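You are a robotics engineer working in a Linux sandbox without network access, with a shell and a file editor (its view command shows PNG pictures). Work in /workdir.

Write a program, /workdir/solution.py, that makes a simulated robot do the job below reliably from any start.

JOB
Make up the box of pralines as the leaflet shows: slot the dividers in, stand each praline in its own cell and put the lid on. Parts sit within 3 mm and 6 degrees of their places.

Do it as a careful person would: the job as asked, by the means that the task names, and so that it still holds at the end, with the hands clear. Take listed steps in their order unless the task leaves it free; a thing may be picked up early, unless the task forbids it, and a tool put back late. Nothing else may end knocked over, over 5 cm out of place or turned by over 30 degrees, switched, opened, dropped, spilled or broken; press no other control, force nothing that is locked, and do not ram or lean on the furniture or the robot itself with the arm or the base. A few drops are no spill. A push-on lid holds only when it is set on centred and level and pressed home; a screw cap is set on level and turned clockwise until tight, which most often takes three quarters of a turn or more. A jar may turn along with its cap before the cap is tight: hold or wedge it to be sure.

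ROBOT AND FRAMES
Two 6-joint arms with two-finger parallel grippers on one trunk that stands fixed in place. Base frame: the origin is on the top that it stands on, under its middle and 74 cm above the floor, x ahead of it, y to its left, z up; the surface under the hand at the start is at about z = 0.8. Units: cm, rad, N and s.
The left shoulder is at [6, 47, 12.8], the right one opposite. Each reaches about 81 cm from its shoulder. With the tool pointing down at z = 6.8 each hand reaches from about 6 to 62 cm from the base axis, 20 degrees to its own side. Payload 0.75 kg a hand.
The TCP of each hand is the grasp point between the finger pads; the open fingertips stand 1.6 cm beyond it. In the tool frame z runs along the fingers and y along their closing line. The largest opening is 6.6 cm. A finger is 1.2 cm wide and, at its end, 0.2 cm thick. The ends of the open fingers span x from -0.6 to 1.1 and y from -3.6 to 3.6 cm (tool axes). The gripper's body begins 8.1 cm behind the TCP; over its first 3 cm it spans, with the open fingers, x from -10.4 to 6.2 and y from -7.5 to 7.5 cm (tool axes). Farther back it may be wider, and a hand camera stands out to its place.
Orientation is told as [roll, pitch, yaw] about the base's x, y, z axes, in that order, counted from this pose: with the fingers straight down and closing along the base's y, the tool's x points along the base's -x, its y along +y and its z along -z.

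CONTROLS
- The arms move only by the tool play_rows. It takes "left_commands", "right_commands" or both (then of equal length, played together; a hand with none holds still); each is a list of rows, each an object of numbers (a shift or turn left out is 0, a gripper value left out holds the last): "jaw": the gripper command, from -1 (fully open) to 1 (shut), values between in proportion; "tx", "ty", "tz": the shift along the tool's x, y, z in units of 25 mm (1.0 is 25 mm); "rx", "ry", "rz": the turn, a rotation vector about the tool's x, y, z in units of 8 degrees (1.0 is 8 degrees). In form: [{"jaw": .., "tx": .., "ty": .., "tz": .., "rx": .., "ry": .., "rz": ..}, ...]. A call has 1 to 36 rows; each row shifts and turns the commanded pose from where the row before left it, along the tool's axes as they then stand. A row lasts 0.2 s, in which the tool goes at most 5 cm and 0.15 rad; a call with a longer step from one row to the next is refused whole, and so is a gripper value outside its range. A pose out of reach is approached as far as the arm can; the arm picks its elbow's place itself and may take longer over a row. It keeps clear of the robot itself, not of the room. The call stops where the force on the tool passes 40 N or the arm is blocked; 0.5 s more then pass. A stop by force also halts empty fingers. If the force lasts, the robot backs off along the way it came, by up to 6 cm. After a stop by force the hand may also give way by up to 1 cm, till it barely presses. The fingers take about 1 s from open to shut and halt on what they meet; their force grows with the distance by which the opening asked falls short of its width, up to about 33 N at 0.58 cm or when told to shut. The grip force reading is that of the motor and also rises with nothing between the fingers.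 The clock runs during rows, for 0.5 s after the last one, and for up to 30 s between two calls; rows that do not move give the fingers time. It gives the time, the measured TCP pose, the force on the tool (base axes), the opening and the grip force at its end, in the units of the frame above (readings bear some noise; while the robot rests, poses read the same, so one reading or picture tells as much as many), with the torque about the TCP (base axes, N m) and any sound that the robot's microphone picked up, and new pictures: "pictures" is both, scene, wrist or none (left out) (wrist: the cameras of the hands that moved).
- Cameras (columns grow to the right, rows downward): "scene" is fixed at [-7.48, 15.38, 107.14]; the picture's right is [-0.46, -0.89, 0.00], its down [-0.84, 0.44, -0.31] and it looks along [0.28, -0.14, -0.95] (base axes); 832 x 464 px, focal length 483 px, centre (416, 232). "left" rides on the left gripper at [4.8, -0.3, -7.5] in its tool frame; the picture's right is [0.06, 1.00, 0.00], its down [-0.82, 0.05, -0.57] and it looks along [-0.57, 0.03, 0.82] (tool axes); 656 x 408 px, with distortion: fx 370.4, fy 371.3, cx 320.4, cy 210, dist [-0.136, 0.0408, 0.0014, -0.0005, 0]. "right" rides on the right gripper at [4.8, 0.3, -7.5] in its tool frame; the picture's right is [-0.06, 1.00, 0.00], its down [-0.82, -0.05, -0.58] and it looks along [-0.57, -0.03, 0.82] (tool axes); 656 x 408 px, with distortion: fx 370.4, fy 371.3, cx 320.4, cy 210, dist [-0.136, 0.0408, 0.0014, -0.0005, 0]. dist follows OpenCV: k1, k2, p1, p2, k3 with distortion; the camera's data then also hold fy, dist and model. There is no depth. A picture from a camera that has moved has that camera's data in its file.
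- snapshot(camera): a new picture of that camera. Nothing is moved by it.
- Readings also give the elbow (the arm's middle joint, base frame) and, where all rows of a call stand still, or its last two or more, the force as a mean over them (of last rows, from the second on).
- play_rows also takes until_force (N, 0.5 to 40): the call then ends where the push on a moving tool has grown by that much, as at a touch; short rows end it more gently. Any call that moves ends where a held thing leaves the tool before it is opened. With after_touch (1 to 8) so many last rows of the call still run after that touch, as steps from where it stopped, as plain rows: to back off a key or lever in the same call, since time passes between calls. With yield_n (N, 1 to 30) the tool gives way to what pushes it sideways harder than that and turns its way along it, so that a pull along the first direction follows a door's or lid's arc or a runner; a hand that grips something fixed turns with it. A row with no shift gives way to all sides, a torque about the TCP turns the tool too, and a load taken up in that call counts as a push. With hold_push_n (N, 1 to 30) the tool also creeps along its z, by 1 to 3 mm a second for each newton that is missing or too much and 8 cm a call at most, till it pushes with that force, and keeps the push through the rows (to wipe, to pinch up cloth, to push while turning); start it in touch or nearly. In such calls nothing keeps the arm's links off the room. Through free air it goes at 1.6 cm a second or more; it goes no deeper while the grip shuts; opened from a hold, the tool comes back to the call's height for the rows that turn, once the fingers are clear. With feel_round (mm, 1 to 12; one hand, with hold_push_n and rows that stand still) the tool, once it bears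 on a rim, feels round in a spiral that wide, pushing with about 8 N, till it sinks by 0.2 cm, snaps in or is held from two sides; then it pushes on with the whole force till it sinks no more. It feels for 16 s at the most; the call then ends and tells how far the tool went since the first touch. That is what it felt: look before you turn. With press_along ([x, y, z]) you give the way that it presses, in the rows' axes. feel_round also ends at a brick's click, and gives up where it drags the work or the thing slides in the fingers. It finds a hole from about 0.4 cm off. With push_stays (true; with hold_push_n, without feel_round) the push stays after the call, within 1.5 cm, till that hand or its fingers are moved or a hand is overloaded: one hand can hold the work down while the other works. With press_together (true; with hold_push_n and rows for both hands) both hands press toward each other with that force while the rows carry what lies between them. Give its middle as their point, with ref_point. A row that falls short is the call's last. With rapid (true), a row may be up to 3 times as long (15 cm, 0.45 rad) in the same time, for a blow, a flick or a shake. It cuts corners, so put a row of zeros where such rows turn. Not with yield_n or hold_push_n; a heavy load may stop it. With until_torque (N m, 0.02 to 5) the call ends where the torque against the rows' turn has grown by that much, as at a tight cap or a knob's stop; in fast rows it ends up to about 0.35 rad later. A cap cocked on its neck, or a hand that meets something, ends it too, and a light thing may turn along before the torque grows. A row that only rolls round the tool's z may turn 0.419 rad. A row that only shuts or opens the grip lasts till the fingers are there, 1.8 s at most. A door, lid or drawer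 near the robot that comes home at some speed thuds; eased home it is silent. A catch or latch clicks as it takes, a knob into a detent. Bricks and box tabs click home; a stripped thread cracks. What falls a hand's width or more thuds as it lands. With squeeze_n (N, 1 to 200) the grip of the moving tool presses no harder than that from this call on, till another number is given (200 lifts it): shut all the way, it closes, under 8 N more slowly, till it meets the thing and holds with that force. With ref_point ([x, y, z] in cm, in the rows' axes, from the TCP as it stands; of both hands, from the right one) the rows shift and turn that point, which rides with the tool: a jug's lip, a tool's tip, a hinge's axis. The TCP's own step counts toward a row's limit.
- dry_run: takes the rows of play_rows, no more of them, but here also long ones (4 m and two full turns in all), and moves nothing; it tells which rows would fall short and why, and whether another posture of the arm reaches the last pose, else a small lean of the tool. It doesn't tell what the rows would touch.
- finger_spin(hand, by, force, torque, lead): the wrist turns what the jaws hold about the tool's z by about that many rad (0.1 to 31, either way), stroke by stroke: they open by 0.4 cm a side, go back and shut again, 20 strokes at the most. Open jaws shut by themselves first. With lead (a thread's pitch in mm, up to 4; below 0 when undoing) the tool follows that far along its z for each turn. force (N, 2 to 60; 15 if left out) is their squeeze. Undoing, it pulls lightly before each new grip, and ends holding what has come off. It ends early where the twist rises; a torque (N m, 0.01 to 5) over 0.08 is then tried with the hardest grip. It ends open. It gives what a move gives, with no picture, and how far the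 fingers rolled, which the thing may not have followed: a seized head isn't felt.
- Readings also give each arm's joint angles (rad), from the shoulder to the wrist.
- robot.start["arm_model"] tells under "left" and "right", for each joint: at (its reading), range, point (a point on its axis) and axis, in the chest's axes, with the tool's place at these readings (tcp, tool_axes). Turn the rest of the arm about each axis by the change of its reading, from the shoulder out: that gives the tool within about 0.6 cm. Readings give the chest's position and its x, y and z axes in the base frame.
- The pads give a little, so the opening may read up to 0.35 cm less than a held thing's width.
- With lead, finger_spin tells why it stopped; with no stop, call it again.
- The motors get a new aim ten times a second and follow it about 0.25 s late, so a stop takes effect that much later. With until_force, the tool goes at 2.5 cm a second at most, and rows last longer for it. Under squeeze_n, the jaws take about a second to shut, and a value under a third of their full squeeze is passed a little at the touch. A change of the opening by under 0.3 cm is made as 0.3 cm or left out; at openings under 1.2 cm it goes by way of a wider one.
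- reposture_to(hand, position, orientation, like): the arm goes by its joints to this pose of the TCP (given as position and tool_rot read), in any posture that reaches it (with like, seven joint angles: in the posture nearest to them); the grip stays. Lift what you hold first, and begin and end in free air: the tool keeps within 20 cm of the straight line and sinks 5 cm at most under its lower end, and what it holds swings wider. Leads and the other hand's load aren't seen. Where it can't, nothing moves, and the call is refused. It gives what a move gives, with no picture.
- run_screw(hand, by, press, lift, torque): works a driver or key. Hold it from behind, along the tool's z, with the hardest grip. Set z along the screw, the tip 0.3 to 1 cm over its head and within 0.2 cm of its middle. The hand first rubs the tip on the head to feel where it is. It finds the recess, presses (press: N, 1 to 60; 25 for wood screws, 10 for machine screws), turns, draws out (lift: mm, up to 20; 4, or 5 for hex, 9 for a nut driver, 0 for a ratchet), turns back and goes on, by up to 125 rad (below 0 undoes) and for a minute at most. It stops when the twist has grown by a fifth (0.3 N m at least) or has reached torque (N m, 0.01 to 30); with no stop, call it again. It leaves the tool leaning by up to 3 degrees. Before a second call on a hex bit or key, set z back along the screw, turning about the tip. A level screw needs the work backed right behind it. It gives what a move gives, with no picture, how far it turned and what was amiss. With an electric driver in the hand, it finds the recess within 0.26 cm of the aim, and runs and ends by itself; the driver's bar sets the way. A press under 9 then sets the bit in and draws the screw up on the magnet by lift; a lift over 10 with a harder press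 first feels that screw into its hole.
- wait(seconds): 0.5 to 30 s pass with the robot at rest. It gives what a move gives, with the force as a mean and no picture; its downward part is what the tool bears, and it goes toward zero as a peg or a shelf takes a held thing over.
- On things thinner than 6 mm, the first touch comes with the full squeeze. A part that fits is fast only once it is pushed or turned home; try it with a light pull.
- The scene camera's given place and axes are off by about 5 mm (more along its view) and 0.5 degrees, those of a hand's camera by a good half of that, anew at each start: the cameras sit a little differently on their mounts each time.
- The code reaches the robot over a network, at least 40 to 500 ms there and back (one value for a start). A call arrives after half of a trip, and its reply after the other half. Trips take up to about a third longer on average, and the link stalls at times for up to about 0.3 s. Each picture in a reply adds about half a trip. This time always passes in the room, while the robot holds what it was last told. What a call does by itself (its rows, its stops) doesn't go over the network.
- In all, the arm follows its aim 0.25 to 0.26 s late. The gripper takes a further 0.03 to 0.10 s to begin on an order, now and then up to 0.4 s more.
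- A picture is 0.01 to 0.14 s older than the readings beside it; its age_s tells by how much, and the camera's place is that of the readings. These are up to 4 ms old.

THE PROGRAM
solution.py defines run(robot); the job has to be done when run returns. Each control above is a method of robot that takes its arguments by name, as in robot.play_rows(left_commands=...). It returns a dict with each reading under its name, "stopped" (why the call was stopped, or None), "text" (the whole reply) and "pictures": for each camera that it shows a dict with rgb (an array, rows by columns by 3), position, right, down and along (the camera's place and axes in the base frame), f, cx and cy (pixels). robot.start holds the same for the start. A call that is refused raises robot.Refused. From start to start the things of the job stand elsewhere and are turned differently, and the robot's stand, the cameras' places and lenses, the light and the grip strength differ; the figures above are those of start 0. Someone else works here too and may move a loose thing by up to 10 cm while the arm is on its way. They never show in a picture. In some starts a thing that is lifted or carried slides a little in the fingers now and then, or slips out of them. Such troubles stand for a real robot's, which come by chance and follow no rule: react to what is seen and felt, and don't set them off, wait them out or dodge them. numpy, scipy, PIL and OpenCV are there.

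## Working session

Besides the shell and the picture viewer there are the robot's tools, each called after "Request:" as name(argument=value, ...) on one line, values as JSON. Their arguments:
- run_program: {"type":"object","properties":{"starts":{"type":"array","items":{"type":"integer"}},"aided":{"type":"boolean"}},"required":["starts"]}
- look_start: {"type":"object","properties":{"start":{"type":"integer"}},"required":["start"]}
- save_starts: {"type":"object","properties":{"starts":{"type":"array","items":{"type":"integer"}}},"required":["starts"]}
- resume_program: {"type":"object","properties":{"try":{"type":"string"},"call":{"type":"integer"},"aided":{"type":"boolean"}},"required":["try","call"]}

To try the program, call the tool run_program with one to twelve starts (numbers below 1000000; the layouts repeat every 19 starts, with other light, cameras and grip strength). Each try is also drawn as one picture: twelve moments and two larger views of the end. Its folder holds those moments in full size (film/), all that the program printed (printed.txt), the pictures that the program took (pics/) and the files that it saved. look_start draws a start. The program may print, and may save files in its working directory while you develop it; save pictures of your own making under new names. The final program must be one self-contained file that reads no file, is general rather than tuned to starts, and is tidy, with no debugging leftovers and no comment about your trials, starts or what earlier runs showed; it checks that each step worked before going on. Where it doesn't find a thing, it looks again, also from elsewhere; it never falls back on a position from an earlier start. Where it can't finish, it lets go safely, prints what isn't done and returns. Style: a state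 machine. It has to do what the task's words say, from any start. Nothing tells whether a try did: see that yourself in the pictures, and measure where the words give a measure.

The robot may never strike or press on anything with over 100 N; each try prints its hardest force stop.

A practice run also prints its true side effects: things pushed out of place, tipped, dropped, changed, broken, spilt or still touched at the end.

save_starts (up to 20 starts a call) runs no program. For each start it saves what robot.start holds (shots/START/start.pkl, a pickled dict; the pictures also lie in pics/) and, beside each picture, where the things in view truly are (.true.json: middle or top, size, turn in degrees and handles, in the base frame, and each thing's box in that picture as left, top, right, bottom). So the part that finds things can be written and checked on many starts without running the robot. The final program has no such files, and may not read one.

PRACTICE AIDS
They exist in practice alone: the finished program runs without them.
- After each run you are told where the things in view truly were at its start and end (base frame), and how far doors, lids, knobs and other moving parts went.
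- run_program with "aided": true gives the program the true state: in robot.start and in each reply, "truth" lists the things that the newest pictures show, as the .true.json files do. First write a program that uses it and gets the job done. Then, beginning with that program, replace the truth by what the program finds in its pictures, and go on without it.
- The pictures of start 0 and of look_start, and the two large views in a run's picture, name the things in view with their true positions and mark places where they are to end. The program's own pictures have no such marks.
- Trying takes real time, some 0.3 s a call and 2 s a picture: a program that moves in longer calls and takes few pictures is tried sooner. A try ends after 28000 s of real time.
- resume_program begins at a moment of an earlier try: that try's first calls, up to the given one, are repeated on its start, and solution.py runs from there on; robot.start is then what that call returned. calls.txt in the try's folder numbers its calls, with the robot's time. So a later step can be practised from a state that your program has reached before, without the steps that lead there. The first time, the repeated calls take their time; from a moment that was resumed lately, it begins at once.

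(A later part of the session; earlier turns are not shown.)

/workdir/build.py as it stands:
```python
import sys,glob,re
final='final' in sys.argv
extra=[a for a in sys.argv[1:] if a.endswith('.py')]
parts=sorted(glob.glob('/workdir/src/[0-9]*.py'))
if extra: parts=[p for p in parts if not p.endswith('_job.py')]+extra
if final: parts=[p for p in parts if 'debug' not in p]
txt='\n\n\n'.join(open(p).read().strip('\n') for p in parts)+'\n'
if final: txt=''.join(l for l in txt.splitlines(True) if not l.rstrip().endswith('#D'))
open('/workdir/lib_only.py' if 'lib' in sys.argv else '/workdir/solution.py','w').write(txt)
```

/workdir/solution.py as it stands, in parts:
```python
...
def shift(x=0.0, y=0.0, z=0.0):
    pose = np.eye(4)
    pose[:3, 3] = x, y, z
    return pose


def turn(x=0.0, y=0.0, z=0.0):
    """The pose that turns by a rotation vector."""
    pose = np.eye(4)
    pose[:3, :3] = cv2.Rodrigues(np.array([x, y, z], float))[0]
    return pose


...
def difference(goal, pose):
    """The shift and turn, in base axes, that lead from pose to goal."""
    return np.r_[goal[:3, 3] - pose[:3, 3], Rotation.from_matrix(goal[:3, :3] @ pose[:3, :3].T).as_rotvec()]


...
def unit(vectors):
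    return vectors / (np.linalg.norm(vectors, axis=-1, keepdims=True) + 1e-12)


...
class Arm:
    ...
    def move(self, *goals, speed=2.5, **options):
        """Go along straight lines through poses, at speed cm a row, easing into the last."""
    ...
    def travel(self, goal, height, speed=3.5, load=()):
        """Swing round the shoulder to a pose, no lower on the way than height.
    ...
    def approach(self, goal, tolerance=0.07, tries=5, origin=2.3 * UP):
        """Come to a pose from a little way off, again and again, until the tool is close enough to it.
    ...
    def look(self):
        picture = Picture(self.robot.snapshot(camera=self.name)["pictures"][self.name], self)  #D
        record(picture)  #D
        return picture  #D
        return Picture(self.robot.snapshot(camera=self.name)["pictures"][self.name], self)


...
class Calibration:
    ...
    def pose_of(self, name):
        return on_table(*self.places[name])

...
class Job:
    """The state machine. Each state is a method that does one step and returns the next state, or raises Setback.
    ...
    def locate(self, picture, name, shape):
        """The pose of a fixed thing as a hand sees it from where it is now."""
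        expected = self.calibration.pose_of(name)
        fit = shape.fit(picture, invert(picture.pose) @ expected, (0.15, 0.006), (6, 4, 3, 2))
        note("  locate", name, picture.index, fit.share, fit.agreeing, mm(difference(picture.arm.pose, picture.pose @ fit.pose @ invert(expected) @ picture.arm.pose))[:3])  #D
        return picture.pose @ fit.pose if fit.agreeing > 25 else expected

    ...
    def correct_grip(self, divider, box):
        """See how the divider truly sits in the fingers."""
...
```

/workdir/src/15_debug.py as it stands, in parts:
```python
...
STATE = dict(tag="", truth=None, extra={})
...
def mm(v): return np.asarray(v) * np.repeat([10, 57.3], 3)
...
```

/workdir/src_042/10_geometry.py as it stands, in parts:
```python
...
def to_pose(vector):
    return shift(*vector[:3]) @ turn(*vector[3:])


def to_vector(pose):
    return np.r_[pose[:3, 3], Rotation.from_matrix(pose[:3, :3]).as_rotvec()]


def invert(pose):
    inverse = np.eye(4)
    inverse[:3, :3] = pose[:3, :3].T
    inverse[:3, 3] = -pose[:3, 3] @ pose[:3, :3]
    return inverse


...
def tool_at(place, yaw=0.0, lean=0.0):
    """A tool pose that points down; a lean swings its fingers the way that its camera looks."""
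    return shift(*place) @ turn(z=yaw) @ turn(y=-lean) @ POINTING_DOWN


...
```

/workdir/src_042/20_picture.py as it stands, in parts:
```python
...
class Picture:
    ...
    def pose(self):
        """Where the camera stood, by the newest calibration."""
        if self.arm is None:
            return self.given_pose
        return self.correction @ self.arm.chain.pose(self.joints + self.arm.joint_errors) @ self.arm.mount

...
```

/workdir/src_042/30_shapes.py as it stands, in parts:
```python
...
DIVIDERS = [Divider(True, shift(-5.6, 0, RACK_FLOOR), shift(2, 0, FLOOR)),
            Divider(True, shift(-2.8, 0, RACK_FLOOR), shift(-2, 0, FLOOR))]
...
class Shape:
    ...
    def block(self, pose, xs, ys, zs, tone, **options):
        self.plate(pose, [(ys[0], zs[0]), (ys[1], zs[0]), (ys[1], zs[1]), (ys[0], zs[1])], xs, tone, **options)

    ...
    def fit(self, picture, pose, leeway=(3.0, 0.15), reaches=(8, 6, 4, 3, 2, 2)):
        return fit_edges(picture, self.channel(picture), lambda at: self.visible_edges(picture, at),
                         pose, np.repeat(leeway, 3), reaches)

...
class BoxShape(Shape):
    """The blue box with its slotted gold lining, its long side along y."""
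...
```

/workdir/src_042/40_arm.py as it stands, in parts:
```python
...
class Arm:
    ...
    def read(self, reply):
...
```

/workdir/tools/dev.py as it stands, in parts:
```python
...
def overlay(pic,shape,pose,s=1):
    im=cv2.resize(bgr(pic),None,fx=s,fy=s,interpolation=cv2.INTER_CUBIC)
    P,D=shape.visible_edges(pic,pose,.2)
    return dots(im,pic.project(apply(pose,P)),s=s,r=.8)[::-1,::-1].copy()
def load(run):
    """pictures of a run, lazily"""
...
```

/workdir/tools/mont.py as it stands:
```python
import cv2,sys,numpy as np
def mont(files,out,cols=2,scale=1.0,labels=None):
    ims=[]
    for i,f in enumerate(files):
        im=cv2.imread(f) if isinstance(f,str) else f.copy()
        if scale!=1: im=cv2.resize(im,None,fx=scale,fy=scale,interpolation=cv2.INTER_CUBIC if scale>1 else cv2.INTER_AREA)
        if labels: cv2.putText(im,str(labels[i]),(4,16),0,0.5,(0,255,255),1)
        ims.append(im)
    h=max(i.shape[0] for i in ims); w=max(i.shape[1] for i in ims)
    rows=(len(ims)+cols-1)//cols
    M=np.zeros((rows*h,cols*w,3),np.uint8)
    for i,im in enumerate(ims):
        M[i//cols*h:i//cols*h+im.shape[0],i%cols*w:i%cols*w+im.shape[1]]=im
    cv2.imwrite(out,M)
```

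```bash
cd /workdir && cat > /tmp/v.py <<'E'
exec(open('tools/dev.py').read())
st,log,get=load('044_start76005')
ims=[]
for w,idx in ((29,[28,30,32,34]),(40,[39,41,43,45])):
    e=log[w]['extra'];k=e['k'];dv=DIVIDERS[k];g=invert(e['div'])@e['tool']
    g=to_pose(to_vector(g@invert(tool_at((0,0,0),-np.pi/2,0)))*[0,1,1,1,0,0])@tool_at((0,0,0),-np.pi/2,0)
    p0=get(idx[0]);box=p0.pose@invert(p0.arm.mount)@invert(e['tool'])
    print('box',mm(to_vector(box)))
    for i in idx:
        p=get(i);tool=p.pose@invert(p.arm.mount);sh=BoxShape(DIVIDERS[:k])
        print(i,'read',mm(to_vector(invert(box@dv.in_box)@tool@invert(g))),np.round(p.joints*1000))
        for lee in ((0.15,0.006),(0.5,0.03)):
            f=sh.fit(p,invert(p.pose)@box,lee,(8,6,4,3,2))
            print('   seen',mm(to_vector(invert(p.pose@f.pose@dv.in_box)@tool@invert(g))),round(f.share,2),f.agreeing, 'sd',mm(np.sqrt(np.diag(np.linalg.inv(f.information)))))
        if i in (28,32,39,43): ims.append(overlay(p,sh,f.pose))
mont(ims,'v/a.png',cols=2,scale=1.1)
E
python /tmp/v.py
```

```text
box [309.07 -50.01  -0.89   0.11   0.04   0.52]
28 read [ 1.03  4.33 33.92  3.69 -0.26  0.36] [1069.  775.  921.  103. 1218. -519.]
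   seen [ 0.98  4.34 33.95  3.64 -0.3   0.37] 0.84 79 sd [0.07 0.18 0.13 0.2  0.24 0.12]
   seen [ 0.92  4.37 34.    3.61 -0.37  0.38] 0.85 80 sd [0.08 0.19 0.15 0.25 0.34 0.14]
30 read [-0.01  2.05 28.49  3.5  -0.15 -0.36] [1071.  785.  921.  110. 1207. -532.]
   seen [ 0.21  2.26 28.48  3.58 -0.18 -0.38] 0.8 77 sd [0.07 0.17 0.13 0.2  0.24 0.12]
   seen [ 0.19  2.25 28.5   3.62 -0.19 -0.38] 0.8 77 sd [0.09 0.19 0.15 0.25 0.33 0.14]
32 read [ 0.17 -1.31 13.95  3.62  0.41  0.11] [1071.  816.  911.  116. 1191. -526.]
   seen [ 0.08 -0.6  14.02  3.69  0.4   0.09] 0.82 70 sd [0.1  0.17 0.15 0.21 0.23 0.14]
   seen [ 0.03 -0.58 14.07  3.79  0.36  0.13] 0.82 70 sd [0.13 0.2  0.19 0.27 0.35 0.18]
34 read [0.35 0.23 1.84 0.5  0.17 0.21] [1061.  774. 1038.  150. 1059. -561.]
   seen [-0.03  0.54  1.62  0.59  0.24  0.08] 0.81 55 sd [0.12 0.21 0.15 0.2  0.24 0.17]
   seen [ 0.08  0.44  1.47  0.56  0.41 -0.02] 0.79 54 sd [0.18 0.25 0.22 0.29 0.36 0.26]
box [309.23 -50.83  -0.75  -0.01   0.35   0.68]
39 read [-0.39  2.13 33.84  3.65 -0.52 -0.06] [1161.  836.  791.   26. 1407. -411.]
   seen [-0.46  2.13 33.79  3.68 -0.62 -0.07] 0.88 117 sd [0.05 0.16 0.11 0.2  0.15 0.1 ]
   seen [-0.48  2.12 33.78  3.71 -0.65 -0.07] 0.88 117 sd [0.05 0.17 0.11 0.26 0.17 0.11]
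41 read [ 0.46  2.76 27.35  3.53  0.06  0.04] [1155.  840.  805.   37. 1391. -416.]
   seen [ 0.43  2.61 27.5   3.57 -0.02  0.09] 0.89 115 sd [0.05 0.16 0.1  0.2  0.14 0.1 ]
   seen [ 0.41  2.6  27.49  3.6  -0.04  0.1 ] 0.88 114 sd [0.05 0.17 0.1  0.24 0.15 0.11]
43 read [ 1.56 -1.06 17.86  3.65 -0.23 -0.09] [1158.  867.  786.   31. 1383. -415.]
   seen [ 1.31 -1.08 18.16  3.67 -0.21 -0.04] 0.85 105 sd [0.05 0.15 0.09 0.19 0.13 0.1 ]
   seen [ 1.31 -1.08 18.17  3.72 -0.21 -0.02] 0.85 106 sd [0.05 0.15 0.09 0.23 0.14 0.1 ]
45 read [ 1.51 -1.43 12.12 -0.38 -0.77 -0.26] [1151.  794.  946.   54. 1229. -435.]
   seen [ 1.45 -1.36 12.32 -0.31 -0.68 -0.21] 0.8 94 sd [0.05 0.18 0.08 0.2  0.13 0.13]
   seen [ 1.47 -1.49 12.32 -0.21 -0.66 -0.15] 0.83 97 sd [0.05 0.18 0.09 0.25 0.13 0.13]
```

View /workdir/v/a.png

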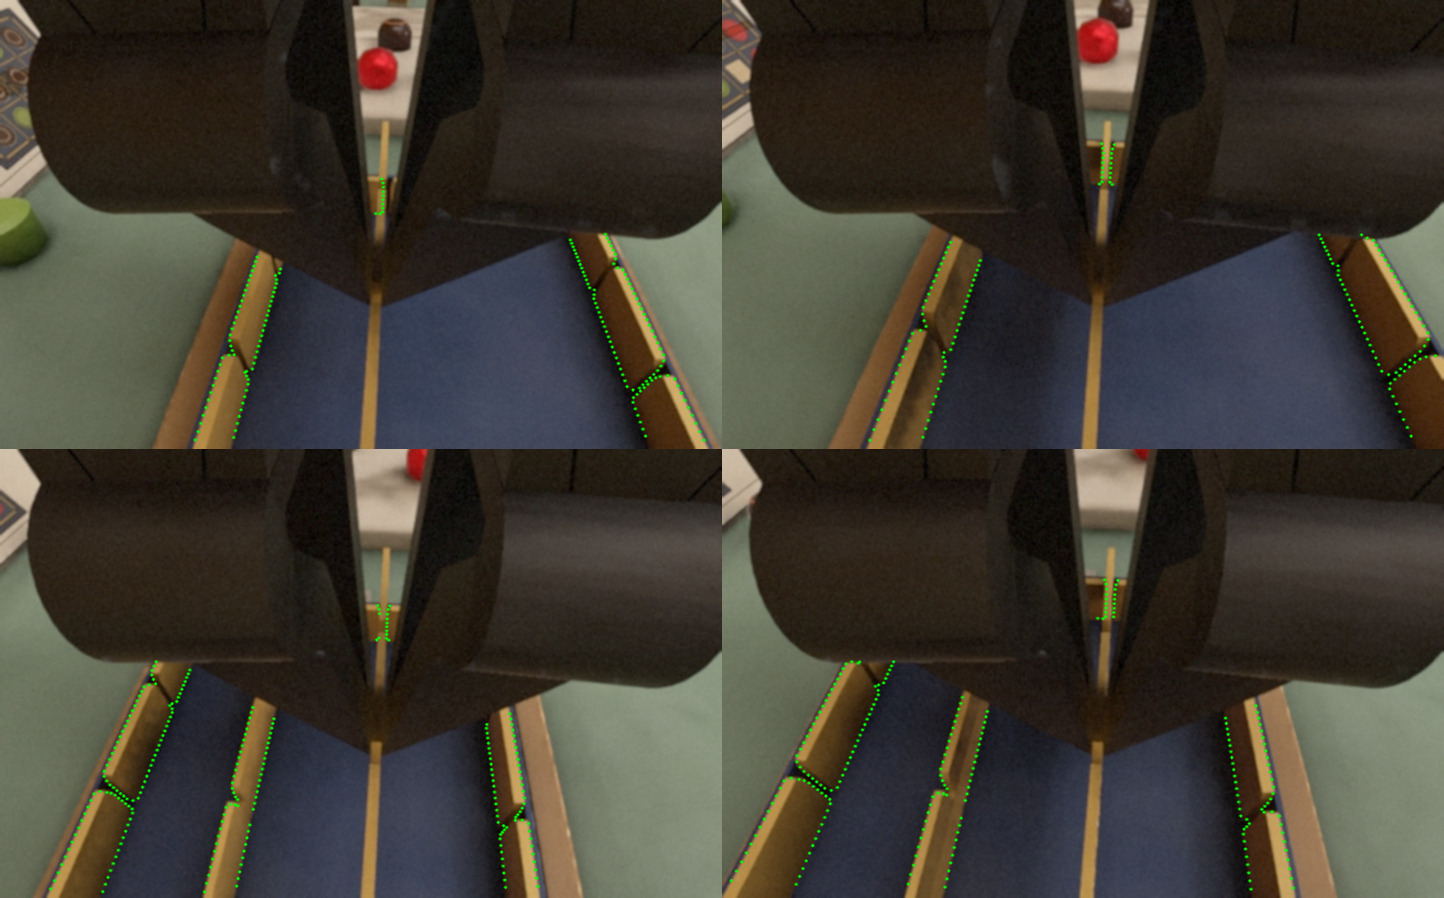

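```bash
cd /workdir && cat > /tmp/v.py <<'E'
exec(open('tools/dev.py').read())
st,log,get=load('044_start76005')
ims=[]
for w,idx in ((29,[28,30,32,34]),(40,[39,41,43,45])):
    e=log[w]['extra'];k=e['k'];dv=DIVIDERS[k];g=invert(e['div'])@e['tool']
    g=to_pose(to_vector(g@invert(tool_at((0,0,0),-np.pi/2,0)))*[0,1,1,1,0,0])@tool_at((0,0,0),-np.pi/2,0)
    p0=get(idx[0]);box=p0.pose@invert(p0.arm.mount)@invert(e['tool'])
    print('box',mm(to_vector(box)))
    for i in idx:
        p=get(i);tool=p.pose@invert(p.arm.mount);sh=BoxShape(DIVIDERS[:k])
        sh.block(invert(box)@tool@invert(g),(-.5,.5),(-9,9),(-.5,2.3),np.nan,tracked=False)
        print(i,'read',mm(to_vector(invert(box@dv.in_box)@tool@invert(g))))
        for lee in ((0.15,0.006),(0.5,0.03)):
            f=sh.fit(p,invert(p.pose)@box,lee,(8,6,4,3,2))
            print('   seen',mm(to_vector(invert(p.pose@f.pose@dv.in_box)@tool@invert(g))),round(f.share,2),f.agreeing, 'sd',mm(np.sqrt(np.diag(np.linalg.inv(f.information)))))
        if i in (28,32,34,39,43,45): ims.append(overlay(p,BoxShape(DIVIDERS[:k]),f.pose,6)[90*6:210*6,325*6:365*6])
mont(ims,'v/a.png',cols=6,scale=1)
E
python /tmp/v.py
```

```text
box [309.07 -50.01  -0.89   0.11   0.04   0.52]
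28 read [ 1.03  4.33 33.92  3.69 -0.26  0.36]
   seen [ 0.98  4.33 33.96  3.64 -0.31  0.36] 0.9 79 sd [0.07 0.18 0.13 0.2  0.24 0.12]
   seen [ 0.9   4.35 34.01  3.61 -0.4   0.38] 0.91 80 sd [0.08 0.19 0.15 0.25 0.34 0.14]
30 read [-0.01  2.05 28.49  3.5  -0.15 -0.36]
   seen [ 0.2   2.26 28.48  3.58 -0.18 -0.38] 0.9 77 sd [0.07 0.17 0.13 0.2  0.24 0.12]
   seen [ 0.19  2.25 28.5   3.62 -0.2  -0.39] 0.9 77 sd [0.09 0.19 0.15 0.26 0.33 0.14]
32 read [ 0.17 -1.31 13.95  3.62  0.41  0.11]
   seen [ 0.07 -0.6  14.02  3.71  0.4   0.09] 0.92 68 sd [0.1  0.18 0.15 0.24 0.24 0.14]
   seen [ 0.02 -0.58 14.08  3.83  0.35  0.13] 0.92 68 sd [0.13 0.21 0.19 0.31 0.35 0.18]
34 read [0.35 0.23 1.84 0.5  0.17 0.21]
   seen [-0.05  0.53  1.63  0.61  0.23  0.07] 0.93 52 sd [0.12 0.22 0.15 0.25 0.25 0.17]
   seen [0.03 0.51 1.52 0.68 0.37 0.02] 0.91 51 sd [0.17 0.28 0.2  0.37 0.35 0.25]
box [309.23 -50.83  -0.75  -0.01   0.35   0.68]
39 read [-0.39  2.13 33.84  3.65 -0.52 -0.06]
   seen [-0.47  2.13 33.79  3.7  -0.63 -0.07] 0.94 116 sd [0.05 0.17 0.11 0.21 0.15 0.1 ]
   seen [-0.49  2.11 33.77  3.74 -0.66 -0.06] 0.94 116 sd [0.05 0.17 0.11 0.26 0.17 0.11]
41 read [ 0.46  2.76 27.35  3.53  0.06  0.04]
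   seen [ 0.42  2.64 27.49  3.58 -0.03  0.06] 0.92 109 sd [0.05 0.17 0.1  0.2  0.14 0.1 ]
   seen [ 0.4   2.62 27.48  3.62 -0.05  0.08] 0.92 109 sd [0.05 0.17 0.1  0.25 0.15 0.11]
43 read [ 1.56 -1.06 17.86  3.65 -0.23 -0.09]
   seen [ 1.3  -1.07 18.16  3.68 -0.22 -0.05] 0.91 103 sd [0.05 0.16 0.09 0.2  0.13 0.1 ]
   seen [ 1.3  -1.07 18.16  3.74 -0.22 -0.03] 0.93 105 sd [0.05 0.16 0.09 0.23 0.14 0.11]
45 read [ 1.51 -1.43 12.12 -0.38 -0.77 -0.26]
   seen [ 1.44 -1.33 12.31 -0.31 -0.69 -0.23] 0.9 95 sd [0.05 0.19 0.08 0.2  0.13 0.13]
   seen [ 1.46 -1.38 12.3  -0.26 -0.68 -0.2 ] 0.89 94 sd [0.05 0.19 0.09 0.26 0.14 0.15]
```

View /workdir/v/a.png

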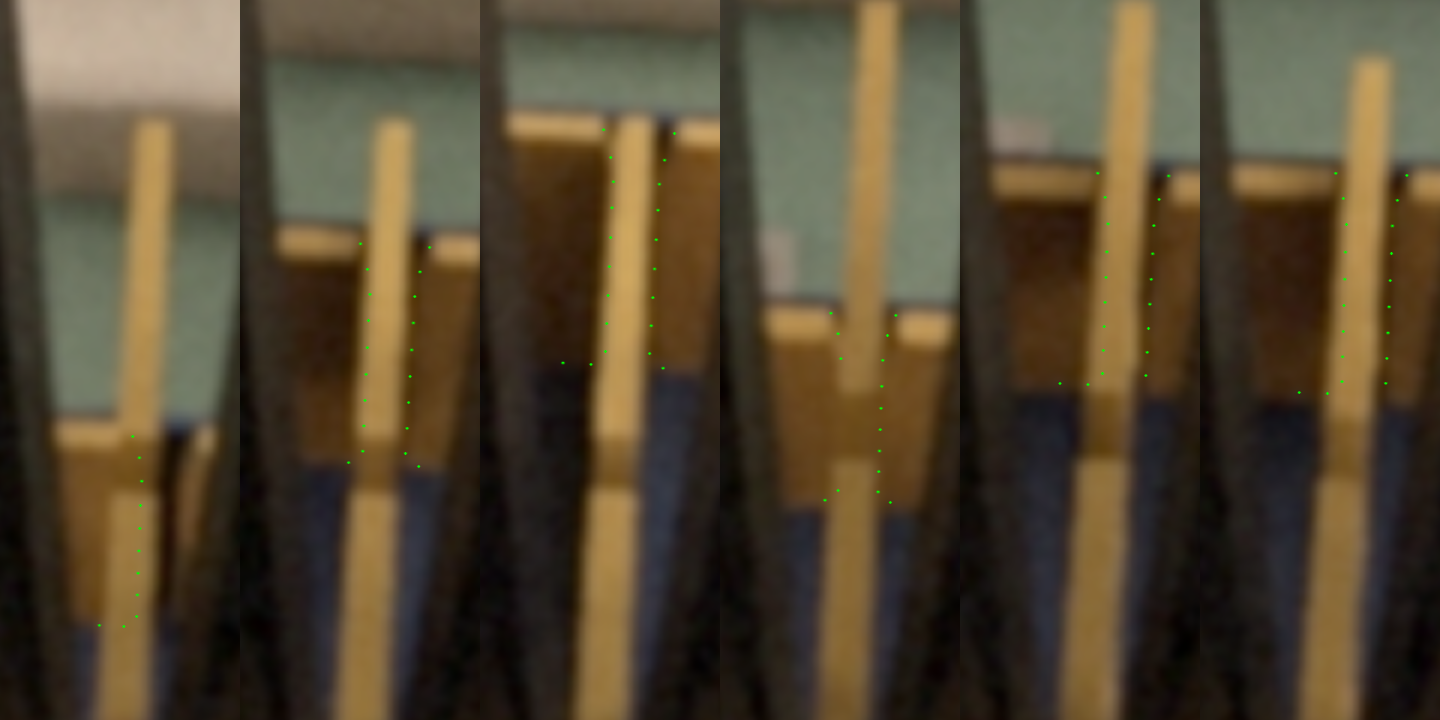

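```bash
cd /workdir && cat > tools/slots.py <<'E'
import sys,re,glob,numpy as np
np.set_printoptions(suppress=True,linewidth=200,precision=1)
def nums(s): return np.array([float(x) for x in re.findall(r'-?\d+\.?\d*(?:e-?\d+)?',s)])
rows=[]
for f in sorted(sum([glob.glob(f'/workdir/runs/{r}*/printed.txt') for r in sys.argv[2:]],[])):
    k=0;cur=None;tries=0
    for l in open(f):
        if l.startswith('STATE slot_divider'): cur=dict(run=f.split('/')[-2],k=k,n=tries);tries+=1
        elif cur is None: continue
        elif l.startswith('  approach'): cur['P1']=-nums(l.split('[')[1])
        elif l[:4] in('  P2','  P3','  P4'): cur[l[2:4]]=nums(l[4:])
        elif l.startswith('STATE leave'): cur['ok']=1;rows.append(cur);cur=None;k+=1;tries=0
        elif 'did not go into' in l: cur['ok']=0;rows.append(cur);cur=None
for k in range(5):
    r=[x for x in rows if x['k']==k and x['n']==0];print('div',k,len(r),'first-try fails',sum(1-x['ok'] for x in r),'later fails',sum(1-x['ok'] for x in rows if x['k']==k and x['n']))
    g=np.array([np.r_[x['P2'][:3],x['P3'][:3],x['P4'][:6]] for x in r if x['ok']])
    if len(g): print('   ok mean',g.mean(0),'sd',g.std(0))
    if sys.argv[1]=='v':
      for x in rows:
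        if x['k']==k and not x['ok']: print('    ',x['run'],int(x['run'].split('start')[1])%19,x['n'],'P1',x['P1'][[0,1,5]],'P2',x['P2'][:3],'P3',x['P3'][:3],'P4 ang',x['P4'][3:6])
E
python tools/slots.py v 028 034 036 037
```

```text
div 0 38 first-try fails 9 later fails 2
   ok mean [-0.1  0.9 -0.1 -0.2 -0.4 -1.2  0.4 -1.1 -0.3 -0.6 -0.3 -0. ] sd [0.5 0.5 1.2 0.7 0.5 0.9 0.7 0.4 0.6 0.3 0.2 0.1]
     028_start19001 1 0 P1 [ 0.3 -0.5  0.3] P2 [ 1.  -1.7  4.9] P3 [-2.8 -3.1  5.1] P4 ang [-0.6 -0.2 -0.2]
     028_start19003 3 0 P1 [-0.3  0.2  0. ] P2 [-0.9  0.7 -1.2] P3 [ 0.6 -1.3  6.7] P4 ang [ 0.  -0.2 -0.4]
     028_start19005 5 0 P1 [-0.1  0.2 -0. ] P2 [0.8 0.8 1.3] P3 [ 1.  -1.3  8. ] P4 ang [-0.8 -0.4 -0.3]
     028_start19006 6 0 P1 [-0.3  0.4  0. ] P2 [ 1.2 -2.9  5.1] P3 [-0.9 -5.2  6. ] P4 ang [-1.1 -0.5 -0.5]
     028_start19006 6 1 P1 [ 0.5 -0.5  0.3] P2 [ 1.4 -0.  -0.5] P3 [ 0.2 -2.5  7.4] P4 ang [-0.6 -0.4 -0.5]
     028_start19006 6 2 P1 [-0.6 -0.4 -0.1] P2 [ 1.4 -1.4  5.5] P3 [-0.  -3.4  5.8] P4 ang [-0.9 -0.3 -0.6]
     034_start57006 6 0 P1 [0.5 0.4 0.1] P2 [-0.3 -0.1  1.4] P3 [-0.  -1.4  4.8] P4 ang [-0.3 -0.1 -0.5]
     034_start57017 17 0 P1 [-0.7 -0.7 -0.1] P2 [ 1.7 -0.4  3.1] P3 [-2.3 -1.2  5.1] P4 ang [-0.4 -0.1  0.1]
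     036_start76017 17 0 P1 [-0.1 -0.3  0.1] P2 [ 1.  -2.1  5.5] P3 [-0.7 -3.7  8.5] P4 ang [-1.2 -0.7 -0.1]
     037_start57009 9 0 P1 [-0.2  0.3 -0.2] P2 [-0.   0.8  0.9] P3 [ 1.7 -1.1  6.8] P4 ang [-0.3 -0.6 -0.3]
     037_start57015 15 0 P1 [-0.4 -0.4  0.1] P2 [-0.8  0.7 -0.8] P3 [ 1.1 -1.1  6. ] P4 ang [-0.2 -0.2 -0.4]
div 1 38 first-try fails 7 later fails 3
   ok mean [ 0.3  1.4  0.5 -0.1  0.  -1.2  0.4 -0.6 -0.6 -0.5 -0.2  0. ] sd [0.7 0.4 1.7 0.5 0.4 0.8 0.6 0.5 0.7 0.3 0.2 0.1]
     028_start19011 11 0 P1 [0.6 0.4 0.3] P2 [ 1.1  1.4 -0.3] P3 [ 1.3 -0.5  7. ] P4 ang [-0.3 -0.4 -0.4]
     028_start19017 17 0 P1 [-0.5  0.5  0.1] P2 [1.7 1.1 1.5] P3 [ 1.3 -1.2  8.6] P4 ang [-0.5 -0.5 -0.4]
     028_start19017 17 1 P1 [-0.5  0.5 -0.3] P2 [1.9 0.3 4.2] P3 [ 1.5 -0.9  8.6] P4 ang [-1.  -0.7 -0.3]
     028_start19017 17 2 P1 [-0.2  0.1 -0.1] P2 [0.8 0.9 4.3] P3 [ 2.  -1.1 10.2] P4 ang [-0.6 -0.5 -0.4]
     034_start38001 1 0 P1 [-0.1 -0.6  0.1] P2 [2.  1.5 2.2] P3 [ 1.9 -0.3  7.3] P4 ang [-0.5 -0.4 -0.6]
     034_start57017 17 0 P1 [-0.7  0.5 -0.1] P2 [2.1 0.9 2.2] P3 [ 1.8 -0.8  9. ] P4 ang [-0.6 -0.5 -0.3]
     036_start57002 2 0 P1 [ 0.6 -0.6  0.3] P2 [1.6 1.6 1.6] P3 [ 0.8 -0.5  4.3] P4 ang [ 0.1 -0.3 -0.3]
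     036_start57002 2 1 P1 [-0.1 -0.4 -0. ] P2 [-0.3  1.6  0. ] P3 [-0.2 -2.1  3.7] P4 ang [-0.2 -0.1 -0.3]
     036_start57009 9 0 P1 [ 0.3 -0.3  0.1] P2 [ 1.9  1.8 -1.4] P3 [ 1.4 -0.3  5.4] P4 ang [-0.2 -0.5 -0.3]
     036_start76001 1 0 P1 [-0.3 -0.3  0.1] P2 [1.5 0.8 3.9] P3 [ 1.1 -0.7 10.8] P4 ang [-0.6 -0.4 -0.3]
div 2 38 first-try fails 0 later fails 0
   ok mean [-0.4  1.2  0.2  0.8 -0.4 -1.1  0.1 -0.8 -0.6 -0.3  0.4  0. ] sd [0.6 0.6 1.2 0.5 0.6 1.1 0.6 0.6 0.5 0.2 0.4 0.2]
div 3 38 first-try fails 4 later fails 1
   ok mean [-0.3  1.3  0.3  0.7 -0.2 -0.7  0.2 -0.5 -0.8 -0.2  0.3 -0. ] sd [0.7 0.5 1.4 0.5 0.5 0.9 0.5 0.5 0.5 0.2 0.3 0.2]
     028_start19002 2 0 P1 [ 0.3 -0.3 -0. ] P2 [-1.8  0.7  4.6] P3 [-1.  -1.1  8.8] P4 ang [-0.3  1.   0.6]
     028_start19005 5 0 P1 [0.2 0.6 0.1] P2 [-1.   1.1  2.2] P3 [-0.  -0.9  8.5] P4 ang [-0.2  1.3  0.1]
     034_start57000 0 0 P1 [-0.2  0.3 -0.1] P2 [-3.2  0.8  6.6] P3 [-2.2 -0.8 11.9] P4 ang [-0.6  1.4  0.4]
     036_start57009 9 0 P1 [ 0.2 -0.3  0.1] P2 [-1.4  1.8  3. ] P3 [-1.  -0.6 10.4] P4 ang [-0.2  0.7  0.3]
     036_start57009 9 1 P1 [-0.5  0.7  0.2] P2 [ 0.3  1.2 -0.9] P3 [-0.5 -1.4  7.5] P4 ang [-0.1  0.9  0.2]
div 4 38 first-try fails 1 later fails 0
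   ok mean [-0.2  1.2  0.   0.7 -0.2 -0.9  0.3 -0.5 -0.8 -0.2  0.2  0. ] sd [0.6 0.5 1.1 0.5 0.6 0.5 0.5 0.6 0.6 0.2 0.2 0.2]
     028_start19011 11 0 P1 [-0.3 -0.4 -0.1] P2 [ 0.5  1.2 -0. ] P3 [-1.  -1.3  6.7] P4 ang [0.3 0.2 0.8]
```

```bash
cd /workdir && sed -i 's/^PEEK, DROPS, STOP_AT, MAX_CALLS, HARD = .*/PEEK, DROPS, STOP_AT, MAX_CALLS, HARD = False, 0, 4, 900, False/' src/15_debug.py && cat > exp_slot.py <<'E'

_slot = Job.slot_divider
def slot_divider(self):
    divider, arm = DIVIDERS[len(self.slotted)], self.left
    k = len(self.slotted); n = STATE.get(("n", k), 0); STATE[("n", k)] = n + 1
    if k == 2 or n >= 12:
        return _slot(self)
    along = (-0.2, -0.13, -0.07, -0.01)[n % 4]
    box, tilt = self.calibration.pose_of("box"), 0.5 / divider.half_length
    aside = -0.01 if divider.long else 0.05
    def tool_for(along, height, pitch, slot=divider.in_box):
        return box @ slot @ shift(aside, along, height) @ turn(x=pitch) @ self.grip
    def miss(goal):
        return difference(arm.pose, goal)[:3] @ (box @ divider.in_box)[:3, :3]
    def at():
        return mm(to_vector(invert(box @ divider.in_box) @ arm.pose @ invert(self.grip)))
    in_view = (divider if divider.long else DIVIDERS[2]).in_box
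    arm.travel(tool_for(0.3, divider.show_height, tilt, in_view), min(9, arm.pose[2, 3] + 1))
    box = self.locate(arm.look(), "box", BoxShape(self.slotted))
    self.correct_grip(divider, box)
    if not divider.long:
        arm.move(tool_for(0.3, 3.5, tilt))
        box = self.locate(arm.look(), "box", BoxShape(self.slotted))
    above, inside = tool_for(0.2, 2.75, tilt), tool_for(along, 1.45, tilt)
    arm.approach(above, origin=unit(difference(above, inside)[:3]))
    a1 = at()
    arm.move(inside, speed=0.2, trust=0)
    a2 = at()
    aside -= 0.8 * miss(inside)[0]
    arm.move(tool_for(along, 0.75, 0.7 * tilt), speed=0.2, trust=0)
    a3 = at()
    print("TRIAL", k, along, *np.round(np.r_[a1, a2, a3], 2), flush=True)
    arm.move(tool_for(0.1, 3.3, tilt), speed=0.6, trust=0)
    return self.slot_divider
Job.slot_divider = slot_divider
E
python build.py && cat exp_slot.py >> solution.py
```

```text
(no output)
```

Request:
run_program(starts=[76005,19006,57009,57017], aided=true)

```text
start 76005: the program ran to its end; ended at 1037 s after 528 calls; force stops 0; side effects: none; picture: runs/045_start76005/film.png
truly, at the start (base frame, cm): long divider middle [20.9, 21.0, 1.7], turned -90.0 degrees; long divider middle [23.7, 21.0, 1.7], turned -90.0 degrees; short divider middle [26.5, 21.0, 1.7], turned -90.0 degrees; short divider middle [29.3, 21.0, 1.7], turned -90.0 degrees; short divider middle [32.1, 21.0, 1.7], turned -90.0 degrees; dark praline middle [33.0, -33.9, 2.6], turned 144.0 degrees; dark praline middle [49.4, -21.5, 1.2], turned 129.0 degrees; dark praline middle [38.7, -50.4, 1.2], turned -10.0 degrees; dark praline middle [43.7, -24.3, 1.2], turned 51.0 degrees; cherry praline middle [45.7, -43.5, 1.3], turned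 -121.0 degrees; cherry praline middle [26.3, -49.3, 1.3], turned 65.0 degrees; cherry praline middle [26.7, -28.8, 2.7], turned 169.0 degrees; cherry praline middle [34.1, -26.1, 2.7], turned 69.0 degrees; pistachio praline middle [18.1, -28.9, 1.2], turned -99.0 degrees; pistachio praline middle [50.3, -10.5, 1.2], turned 175.0 degrees; layered praline middle [32.7, -52.0, 1.2], turned 80.0 degrees
truly, at the end (base frame, cm): long divider middle [32.9, -5.0, 2.1], turned -90.0 degrees; long divider middle [28.9, -5.0, 2.1], turned -90.0 degrees; short divider middle [31.0, -9.0, 2.1], turned 0.0 degrees; short divider middle [30.9, -5.1, 2.1], turned 0.0 degrees; short divider middle [32.1, 21.0, 1.7], turned -90.0 degrees; dark praline middle [33.0, -33.9, 2.6], turned 144.0 degrees; dark praline middle [49.4, -21.5, 1.2], turned 129.0 degrees; dark praline middle [38.7, -50.4, 1.2], turned -10.0 degrees; dark praline middle [43.7, -24.3, 1.2], turned 51.0 degrees; cherry praline middle [45.7, -43.5, 1.3], turned -121.0 degrees; cherry praline middle [26.3, -49.3, 1.3], turned 65.0 degrees; cherry praline middle [26.7, -28.8, 2.7], turned 169.0 degrees; cherry praline middle [34.1, -26.1, 2.7], turned 69.0 degrees; pistachio praline middle [18.1, -28.9, 1.2], turned -99.0 degrees; pistachio praline middle [50.3, -10.5, 1.2], turned 175.0 degrees; layered praline middle [32.7, -52.0, 1.2], turned 80.0 degrees

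start 19006: the program ran to its end; ended at 829 s after 470 calls; force stops 0; side effects: none; picture: runs/045_start19006/film.png
truly, at the start (base frame, cm): long divider middle [10.9, 26.0, 1.7], turned -90.0 degrees; long divider middle [13.7, 26.0, 1.7], turned -90.0 degrees; short divider middle [16.5, 26.0, 1.7], turned -90.0 degrees; short divider middle [19.3, 26.0, 1.7], turned -90.0 degrees; short divider middle [22.1, 26.0, 1.7], turned -90.0 degrees; dark praline middle [35.9, 2.3, 1.2], turned -173.0 degrees; dark praline middle [2.4, -22.4, 1.2], turned 40.0 degrees; dark praline middle [7.4, -10.9, 1.2], turned -153.0 degrees; cherry praline middle [24.3, -47.8, 1.3], turned 55.0 degrees; cherry praline middle [32.4, -40.7, 1.3], turned -16.0 degrees; cherry praline middle [39.3, -21.3, 1.3], turned 105.0 degrees; cherry praline middle [25.4, -28.9, 2.7], turned 44.0 degrees; pistachio praline middle [30.3, -13.8, 1.2], turned 119.0 degrees; pistachio praline middle [33.3, -25.8, 1.4], turned 90.0 degrees; layered praline middle [17.9, -31.1, 2.6], turned 165.0 degrees; layered praline middle [20.8, -21.3, 2.6], turned 154.0 degrees
truly, at the end (base frame, cm): long divider middle [23.1, 0.1, 2.1], turned -90.0 degrees; long divider middle [19.1, 0.1, 2.1], turned -90.0 degrees; short divider middle [21.1, -4.0, 2.1], turned 0.0 degrees; short divider middle [21.1, 0.0, 2.1], turned 0.0 degrees; short divider middle [22.1, 26.0, 1.7], turned -90.0 degrees; dark praline middle [35.9, 2.3, 1.2], turned -173.0 degrees; dark praline middle [2.4, -22.4, 1.2], turned 40.0 degrees; dark praline middle [7.4, -10.9, 1.2], turned -153.0 degrees; dark praline middle [17.4, -15.1, 1.4], turned 0.0 degrees; cherry praline middle [24.3, -47.8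, 1.3], turned 55.0 degrees; cherry praline middle [32.4, -40.7, 1.3], turned -16.0 degrees; cherry praline middle [39.3, -21.3, 1.3], turned 105.0 degrees; cherry praline middle [25.4, -28.9, 2.7], turned 44.0 degrees; pistachio praline middle [30.3, -13.8, 1.2], turned 119.0 degrees; pistachio praline middle [33.3, -25.8, 1.4], turned 90.0 degrees; layered praline middle [17.9, -31.1, 2.6], turned 165.0 degrees

start 57009: the program ran to its end; ended at 894 s after 469 calls; force stops 0; side effects: none; picture: runs/045_start57009/film.png
truly, at the start (base frame, cm): long divider middle [20.9, 36.0, 1.7], turned -90.0 degrees; long divider middle [23.7, 36.0, 1.7], turned -90.0 degrees; short divider middle [26.5, 36.0, 1.7], turned -90.0 degrees; short divider middle [29.3, 36.0, 1.7], turned -90.0 degrees; short divider middle [32.1, 36.0, 1.7], turned -90.0 degrees; dark praline middle [46.2, 9.8, 1.2], turned 78.0 degrees; dark praline middle [43.0, -29.1, 1.2], turned 59.0 degrees; dark praline middle [18.9, -21.6, 1.2], turned 97.0 degrees; dark praline middle [31.0, -12.9, 2.6], turned 112.0 degrees; cherry praline middle [20.0, 14.2, 1.3], turned -4.0 degrees; cherry praline middle [42.8, -5.8, 1.3], turned -38.0 degrees; cherry praline middle [24.3, -2.0, 1.3], turned 99.0 degrees; cherry praline middle [29.2, -21.1, 2.7], turned -27.0 degrees; pistachio praline middle [24.6, -8.7, 2.6], turned -134.0 degrees; pistachio praline middle [49.9, -5.8, 1.2], turned -62.0 degrees; layered praline middle [36.9, -20.8, 2.6], turned 131.0 degrees
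truly, at the end (base frame, cm): long divider middle [32.9, 10.1, 2.1], turned -90.0 degrees; long divider middle [28.9, 10.1, 2.1], turned -90.0 degrees; short divider middle [30.9, 6.1, 2.1], turned 0.0 degrees; short divider middle [30.9, 10.0, 2.1], turned 0.0 degrees; short divider middle [32.1, 36.0, 1.7], turned -90.0 degrees; dark praline middle [46.2, 9.8, 1.2], turned 78.0 degrees; dark praline middle [43.0, -29.1, 1.2], turned 59.0 degrees; dark praline middle [18.9, -21.6, 1.2], turned 97.0 degrees; dark praline middle [31.0, -12.9, 2.6], turned 112.0 degrees; cherry praline middle [20.0, 14.2, 1.3], turned -4.0 degrees; cherry praline middle [42.8, -5.8, 1.3], turned -38.0 degrees; cherry praline middle [24.3, -2.0, 1.3], turned 99.0 degrees; cherry praline middle [29.2, -21.1, 2.7], turned -27.0 degrees; pistachio praline middle [24.6, -8.7, 2.6], turned -134.0 degrees; pistachio praline middle [49.9, -5.8, 1.2], turned -62.0 degrees; layered praline middle [36.9, -20.8, 2.6], turned 131.0 degrees

start 57017: the program ran to its end; ended at 1046 s after 519 calls; force stops 0; side effects: none; picture: runs/045_start57017/film.png
truly, at the start (base frame, cm): long divider middle [20.9, 21.0, 1.7], turned -90.0 degrees; long divider middle [23.7, 21.0, 1.7], turned -90.0 degrees; short divider middle [26.5, 21.0, 1.7], turned -90.0 degrees; short divider middle [29.3, 21.0, 1.7], turned -90.0 degrees; short divider middle [32.1, 21.0, 1.7], turned -90.0 degrees; dark praline middle [19.0, -22.2, 1.2], turned 19.0 degrees; dark praline middle [34.8, -48.7, 1.2], turned 77.0 degrees; dark praline middle [43.3, -50.9, 1.2], turned -57.0 degrees; dark praline middle [46.1, -42.0, 1.2], turned 8.0 degrees; cherry praline middle [11.8, -21.4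, 1.3], turned -111.0 degrees; cherry praline middle [42.2, -18.4, 1.3], turned 144.0 degrees; cherry praline middle [23.9, -51.5, 1.3], turned -30.0 degrees; cherry praline middle [40.9, -40.5, 2.7], turned 50.0 degrees; pistachio praline middle [18.1, -35.3, 1.2], turned 41.0 degrees; pistachio praline middle [19.5, -15.4, 1.2], turned -32.0 degrees; layered praline middle [34.5, -30.1, 2.6], turned 103.0 degrees
truly, at the end (base frame, cm): long divider middle [33.0, -5.0, 2.1], turned -90.0 degrees; long divider middle [29.0, -5.0, 2.1], turned -90.0 degrees; short divider middle [31.0, -9.0, 2.1], turned 0.0 degrees; short divider middle [31.0, -5.1, 2.1], turned 0.0 degrees; short divider middle [32.1, 21.0, 1.7], turned -90.0 degrees; dark praline middle [19.0, -22.2, 1.2], turned 19.0 degrees; dark praline middle [34.8, -48.7, 1.2], turned 77.0 degrees; dark praline middle [43.3, -50.9, 1.2], turned -57.0 degrees; dark praline middle [46.1, -42.0, 1.2], turned 8.0 degrees; cherry praline middle [11.8, -21.4, 1.3], turned -111.0 degrees; cherry praline middle [42.2, -18.4, 1.3], turned 144.0 degrees; cherry praline middle [23.9, -51.5, 1.3], turned -30.0 degrees; cherry praline middle [40.9, -40.5, 2.7], turned 50.0 degrees; pistachio praline middle [18.1, -35.3, 1.2], turned 41.0 degrees; pistachio praline middle [19.5, -15.4, 1.2], turned -32.0 degrees; layered praline middle [34.5, -30.1, 2.6], turned 103.0 degrees
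```

```bash
cd /workdir && cat > tools/trials.py <<'E'
import sys,glob,numpy as np
np.set_printoptions(suppress=True,linewidth=200,precision=1)
R=[]
for f in sorted(glob.glob(f'/workdir/runs/{sys.argv[1]}*/printed.txt')):
    R+=[[int(f.split('start')[1].split('/')[0])]+[float(x) for x in l.split()[1:]] for l in open(f) if l.startswith('TRIAL')]
R=np.array(R);ok=R[:,-4]<float(sys.argv[2])
for k in np.unique(R[:,1]):
    for a in np.unique(R[:,2]):
        m=(R[:,1]==k)&(R[:,2]==a);r=R[m]
        if not m.any(): continue
        print('k',k,'along',a,'ok %d/%d'%(ok[m].sum(),m.sum()),'P2 xyz yaw',r[:,[9,10,11,14]].mean(0),r[:,[9,10,11,14]].std(0),'P3 xy',r[:,[-6,-5]].mean(0),r[:,[-6,-5]].std(0),'z',np.sort(r[:,-4]).round().astype(int))
for r in R[~ok]: print(int(r[0]),int(r[1]),r[2],'P1',r[[3,4,8]],'P2',r[[9,10,11,14]],'P3',r[[-6,-5,-4,-1]])
E
python tools/trials.py 045 10.3
```

```text
k 0.0 along -0.2 ok 10/12 P2 xyz yaw [ 0.7 -1.5 16.1 -0. ] [0.9 0.8 1.9 0.2] P3 xy [ 0.3 -1.8] [0.9 1. ] z [ 5  6  7  7  7  8 10 10 10 10 10 14]
k 0.0 along -0.13 ok 12/12 P2 xyz yaw [-0.3 -0.5 13.9  0.1] [0.5 0.5 1.  0.2] P3 xy [-0.2 -0.6] [0.5 0.5] z [2 3 4 6 7 7 7 7 7 7 7 8]
k 0.0 along -0.07 ok 10/12 P2 xyz yaw [ 0.2 -0.1 14.1 -0. ] [0.6 1.2 0.9 0.2] P3 xy [-0.  -0.1] [0.6 1.3] z [ 5  6  6  6  7  7  7  7  7  8 12 12]
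k 0.0 along -0.01 ok 12/12 P2 xyz yaw [-0.1  0.4 13.7  0. ] [0.5 0.8 1.7 0.1] P3 xy [-0.2 -0. ] [0.5 0.5] z [3 4 5 6 6 6 6 6 7 8 8 9]
k 1.0 along -0.2 ok 7/12 P2 xyz yaw [ 1.  -1.2 16.1 -0.1] [0.9 1.  1.6 0.1] P3 xy [ 0.7 -1.1] [1.  1.1] z [ 6  7  7  7  7  8  9 12 12 15 15 16]
k 1.0 along -0.13 ok 9/11 P2 xyz yaw [-0.1 -0.5 14.4  0.1] [0.8 1.2 2.4 0.1] P3 xy [ 0.2 -0.7] [0.7 0.6] z [ 5  6  7  8  8  8  8 10 10 11 13]
k 1.0 along -0.07 ok 9/11 P2 xyz yaw [-0.2 -0.  14.3  0.1] [0.7 1.2 1.8 0.2] P3 xy [-0.4  0.1] [0.7 1.1] z [ 4  5  6  6  6  7  7  7  9 10 11]
k 1.0 along -0.01 ok 10/12 P2 xyz yaw [-0.5  0.9 14.   0. ] [0.6 2.1 2.5 0.1] P3 xy [-0.3 -0.2] [0.4 1.3] z [ 3  6  6  6  6  6  7  7 10 10 13 18]
k 3.0 along -0.2 ok 11/12 P2 xyz yaw [ 0.6 -1.  14.7 -0.1] [1.  0.5 1.7 0.2] P3 xy [ 0.1 -1.2] [0.6 0.6] z [ 3  5  5  6  6  6  7  7  7  8  8 14]
k 3.0 along -0.13 ok 11/12 P2 xyz yaw [ 0.  -0.9 15.2 -0.1] [0.4 0.4 1.  0.1] P3 xy [ 0.1 -0.9] [0.8 0.6] z [ 5  6  6  6  6  7  7  7  7  8  8 15]
k 3.0 along -0.07 ok 12/12 P2 xyz yaw [ 0.3 -0.  14.2 -0.1] [0.6 0.7 1.3 0.1] P3 xy [ 0.3 -0.1] [0.4 0.6] z [4 5 6 7 7 7 7 7 7 8 8 9]
k 3.0 along -0.01 ok 11/12 P2 xyz yaw [ 0.4  0.1 14.9 -0. ] [0.3 0.9 0.7 0.1] P3 xy [0.2 0.5] [0.4 0.7] z [ 3  3  5  6  6  6  7  8  8  8  8 11]
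19006 0 -0.07 P1 [-0.6  2.  -0.2] P2 [ 0.3  1.6 13.8 -0.4] P3 [ 0.3  1.7 12.4 -0.3]
19006 3 -0.01 P1 [ 0.6  1.8 -0.2] P2 [ 0.9  2.6 14.7 -0. ] P3 [-0.4  1.8 10.7 -0.3]
57017 0 -0.2 P1 [-0.3  2.5  0.2] P2 [ 1.4 -1.7 16.  -0.2] P3 [ 2.  -1.8 13.6 -0.1]
57017 1 -0.2 P1 [ 0.1  1.2 -0. ] P2 [ 2.2 -0.5 18.5 -0.2] P3 [ 2.3 -0.4 16.5 -0.2]
57017 1 -0.01 P1 [0.7 1.3 0.1] P2 [-0.7  1.1 13.   0.2] P3 [-0.3 -1.1 12.5  0.1]
57017 1 -0.2 P1 [-0.7  2.9 -0.1] P2 [ 1.1 -0.8 16.2 -0.1] P3 [ 1.5 -0.7 12.4 -0.2]
57017 1 -0.13 P1 [ 0.3  2.5 -0. ] P2 [-0.9  0.  10.8  0.3] P3 [-0.8 -0.3 10.7  0.2]
57017 1 -0.2 P1 [-0.7  1.7  0.1] P2 [ 2.5 -0.1 15.8 -0.4] P3 [ 2.4 -0.5 15.4 -0.7]
57017 1 -0.13 P1 [-0.1  2.4  0.1] P2 [-0.9  2.7 13.5  0.1] P3 [ 1.4 -0.4 12.7 -0.5]
57017 1 -0.07 P1 [-0.9  2.4 -0.1] P2 [-0.8  3.1 11.7 -0.1] P3 [-0.6  3.  10.4  0.1]
57017 1 -0.01 P1 [-0.1  2.3  0.3] P2 [-0.2 -3.1 20.2 -0. ] P3 [-0.1 -3.8 18.1 -0.3]
76005 0 -0.2 P1 [-0.4  2.6 -0.2] P2 [ 0.6 -0.9 13.1 -0.4] P3 [-0.  -1.2 10.4  0.2]
76005 0 -0.07 P1 [0.4 2.7 0.4] P2 [ 1.4  3.1 12.5  0. ] P3 [ 1.5  3.  12.3  0.3]
76005 1 -0.2 P1 [ 0.2  2.4 -0.1] P2 [ 1.3 -0.7 16.  -0.1] P3 [ 2.  -1.  12.4 -0.1]
76005 1 -0.07 P1 [-0.5  2.2 -0. ] P2 [ 0.3 -0.2 15.1 -0. ] P3 [-0.4 -0.7 11.   0.1]
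76005 1 -0.2 P1 [-0.   1.9  0.1] P2 [ 2.5 -4.2 20.1 -0.2] P3 [ 0.9 -4.5 14.7  0.3]
76005 3 -0.2 P1 [0.2 1.9 0. ] P2 [-0.1 -1.2 18.4 -0.1] P3 [-1.6 -1.3 13.7 -0.1]
76005 3 -0.13 P1 [ 0.6  2.6 -0.2] P2 [-0.3 -0.2 16.4 -0.2] P3 [-2.1 -0.3 15.4  0.2]
```

```bash
cd /workdir && python - <<'E'
s=open('exp_slot.py').read()
s=s.replace("if k == 2 or n >= 12:","if k == 2 or n >= (15 if k < 2 else 9):")
s=s.replace("    along = (-0.2, -0.13, -0.07, -0.01)[n % 4]\n","    along, rise, stops, gain = [(-0.1, 0.5, (1.6,), 0.8), (-0.1, 0.5, (1.85, 1.5), 0.6), (-0.1, 0.65, (1.8, 1.35), 0.6)][n % 3]\n")
s=s.replace("0.5 / divider.half_length","rise / divider.half_length")
a=s.index("    above, inside =");b=s.index("    arm.move(tool_for(0.1, 3.3")
s=s[:a]+'''    above, inside = tool_for(0.2, 2.25 + rise, tilt), tool_for(along, stops[0], tilt)
    arm.approach(above, origin=unit(difference(above, inside)[:3]))
    a1 = at(); trim = np.zeros(2)
    for height in stops:
        goal = tool_for(along, height, tilt)
        arm.move(shift(*trim) @ goal, speed=0.2, trust=0)
        trim += gain * difference(goal, arm.pose)[:2]
        a1, a2 = a2 if height != stops[0] else a1, at()
    arm.move(shift(*trim) @ tool_for(along, 0.75, 0.35 / divider.half_length), speed=0.2, trust=0)
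    a3 = at()
    print("TRIAL", k, n % 3, *np.round(np.r_[a1, a2, a3], 2), flush=True)
'''+s[b:]
open('exp_slot.py','w').write(s)
E
python build.py && cat exp_slot.py >> solution.py
```

```text
(no output)
```

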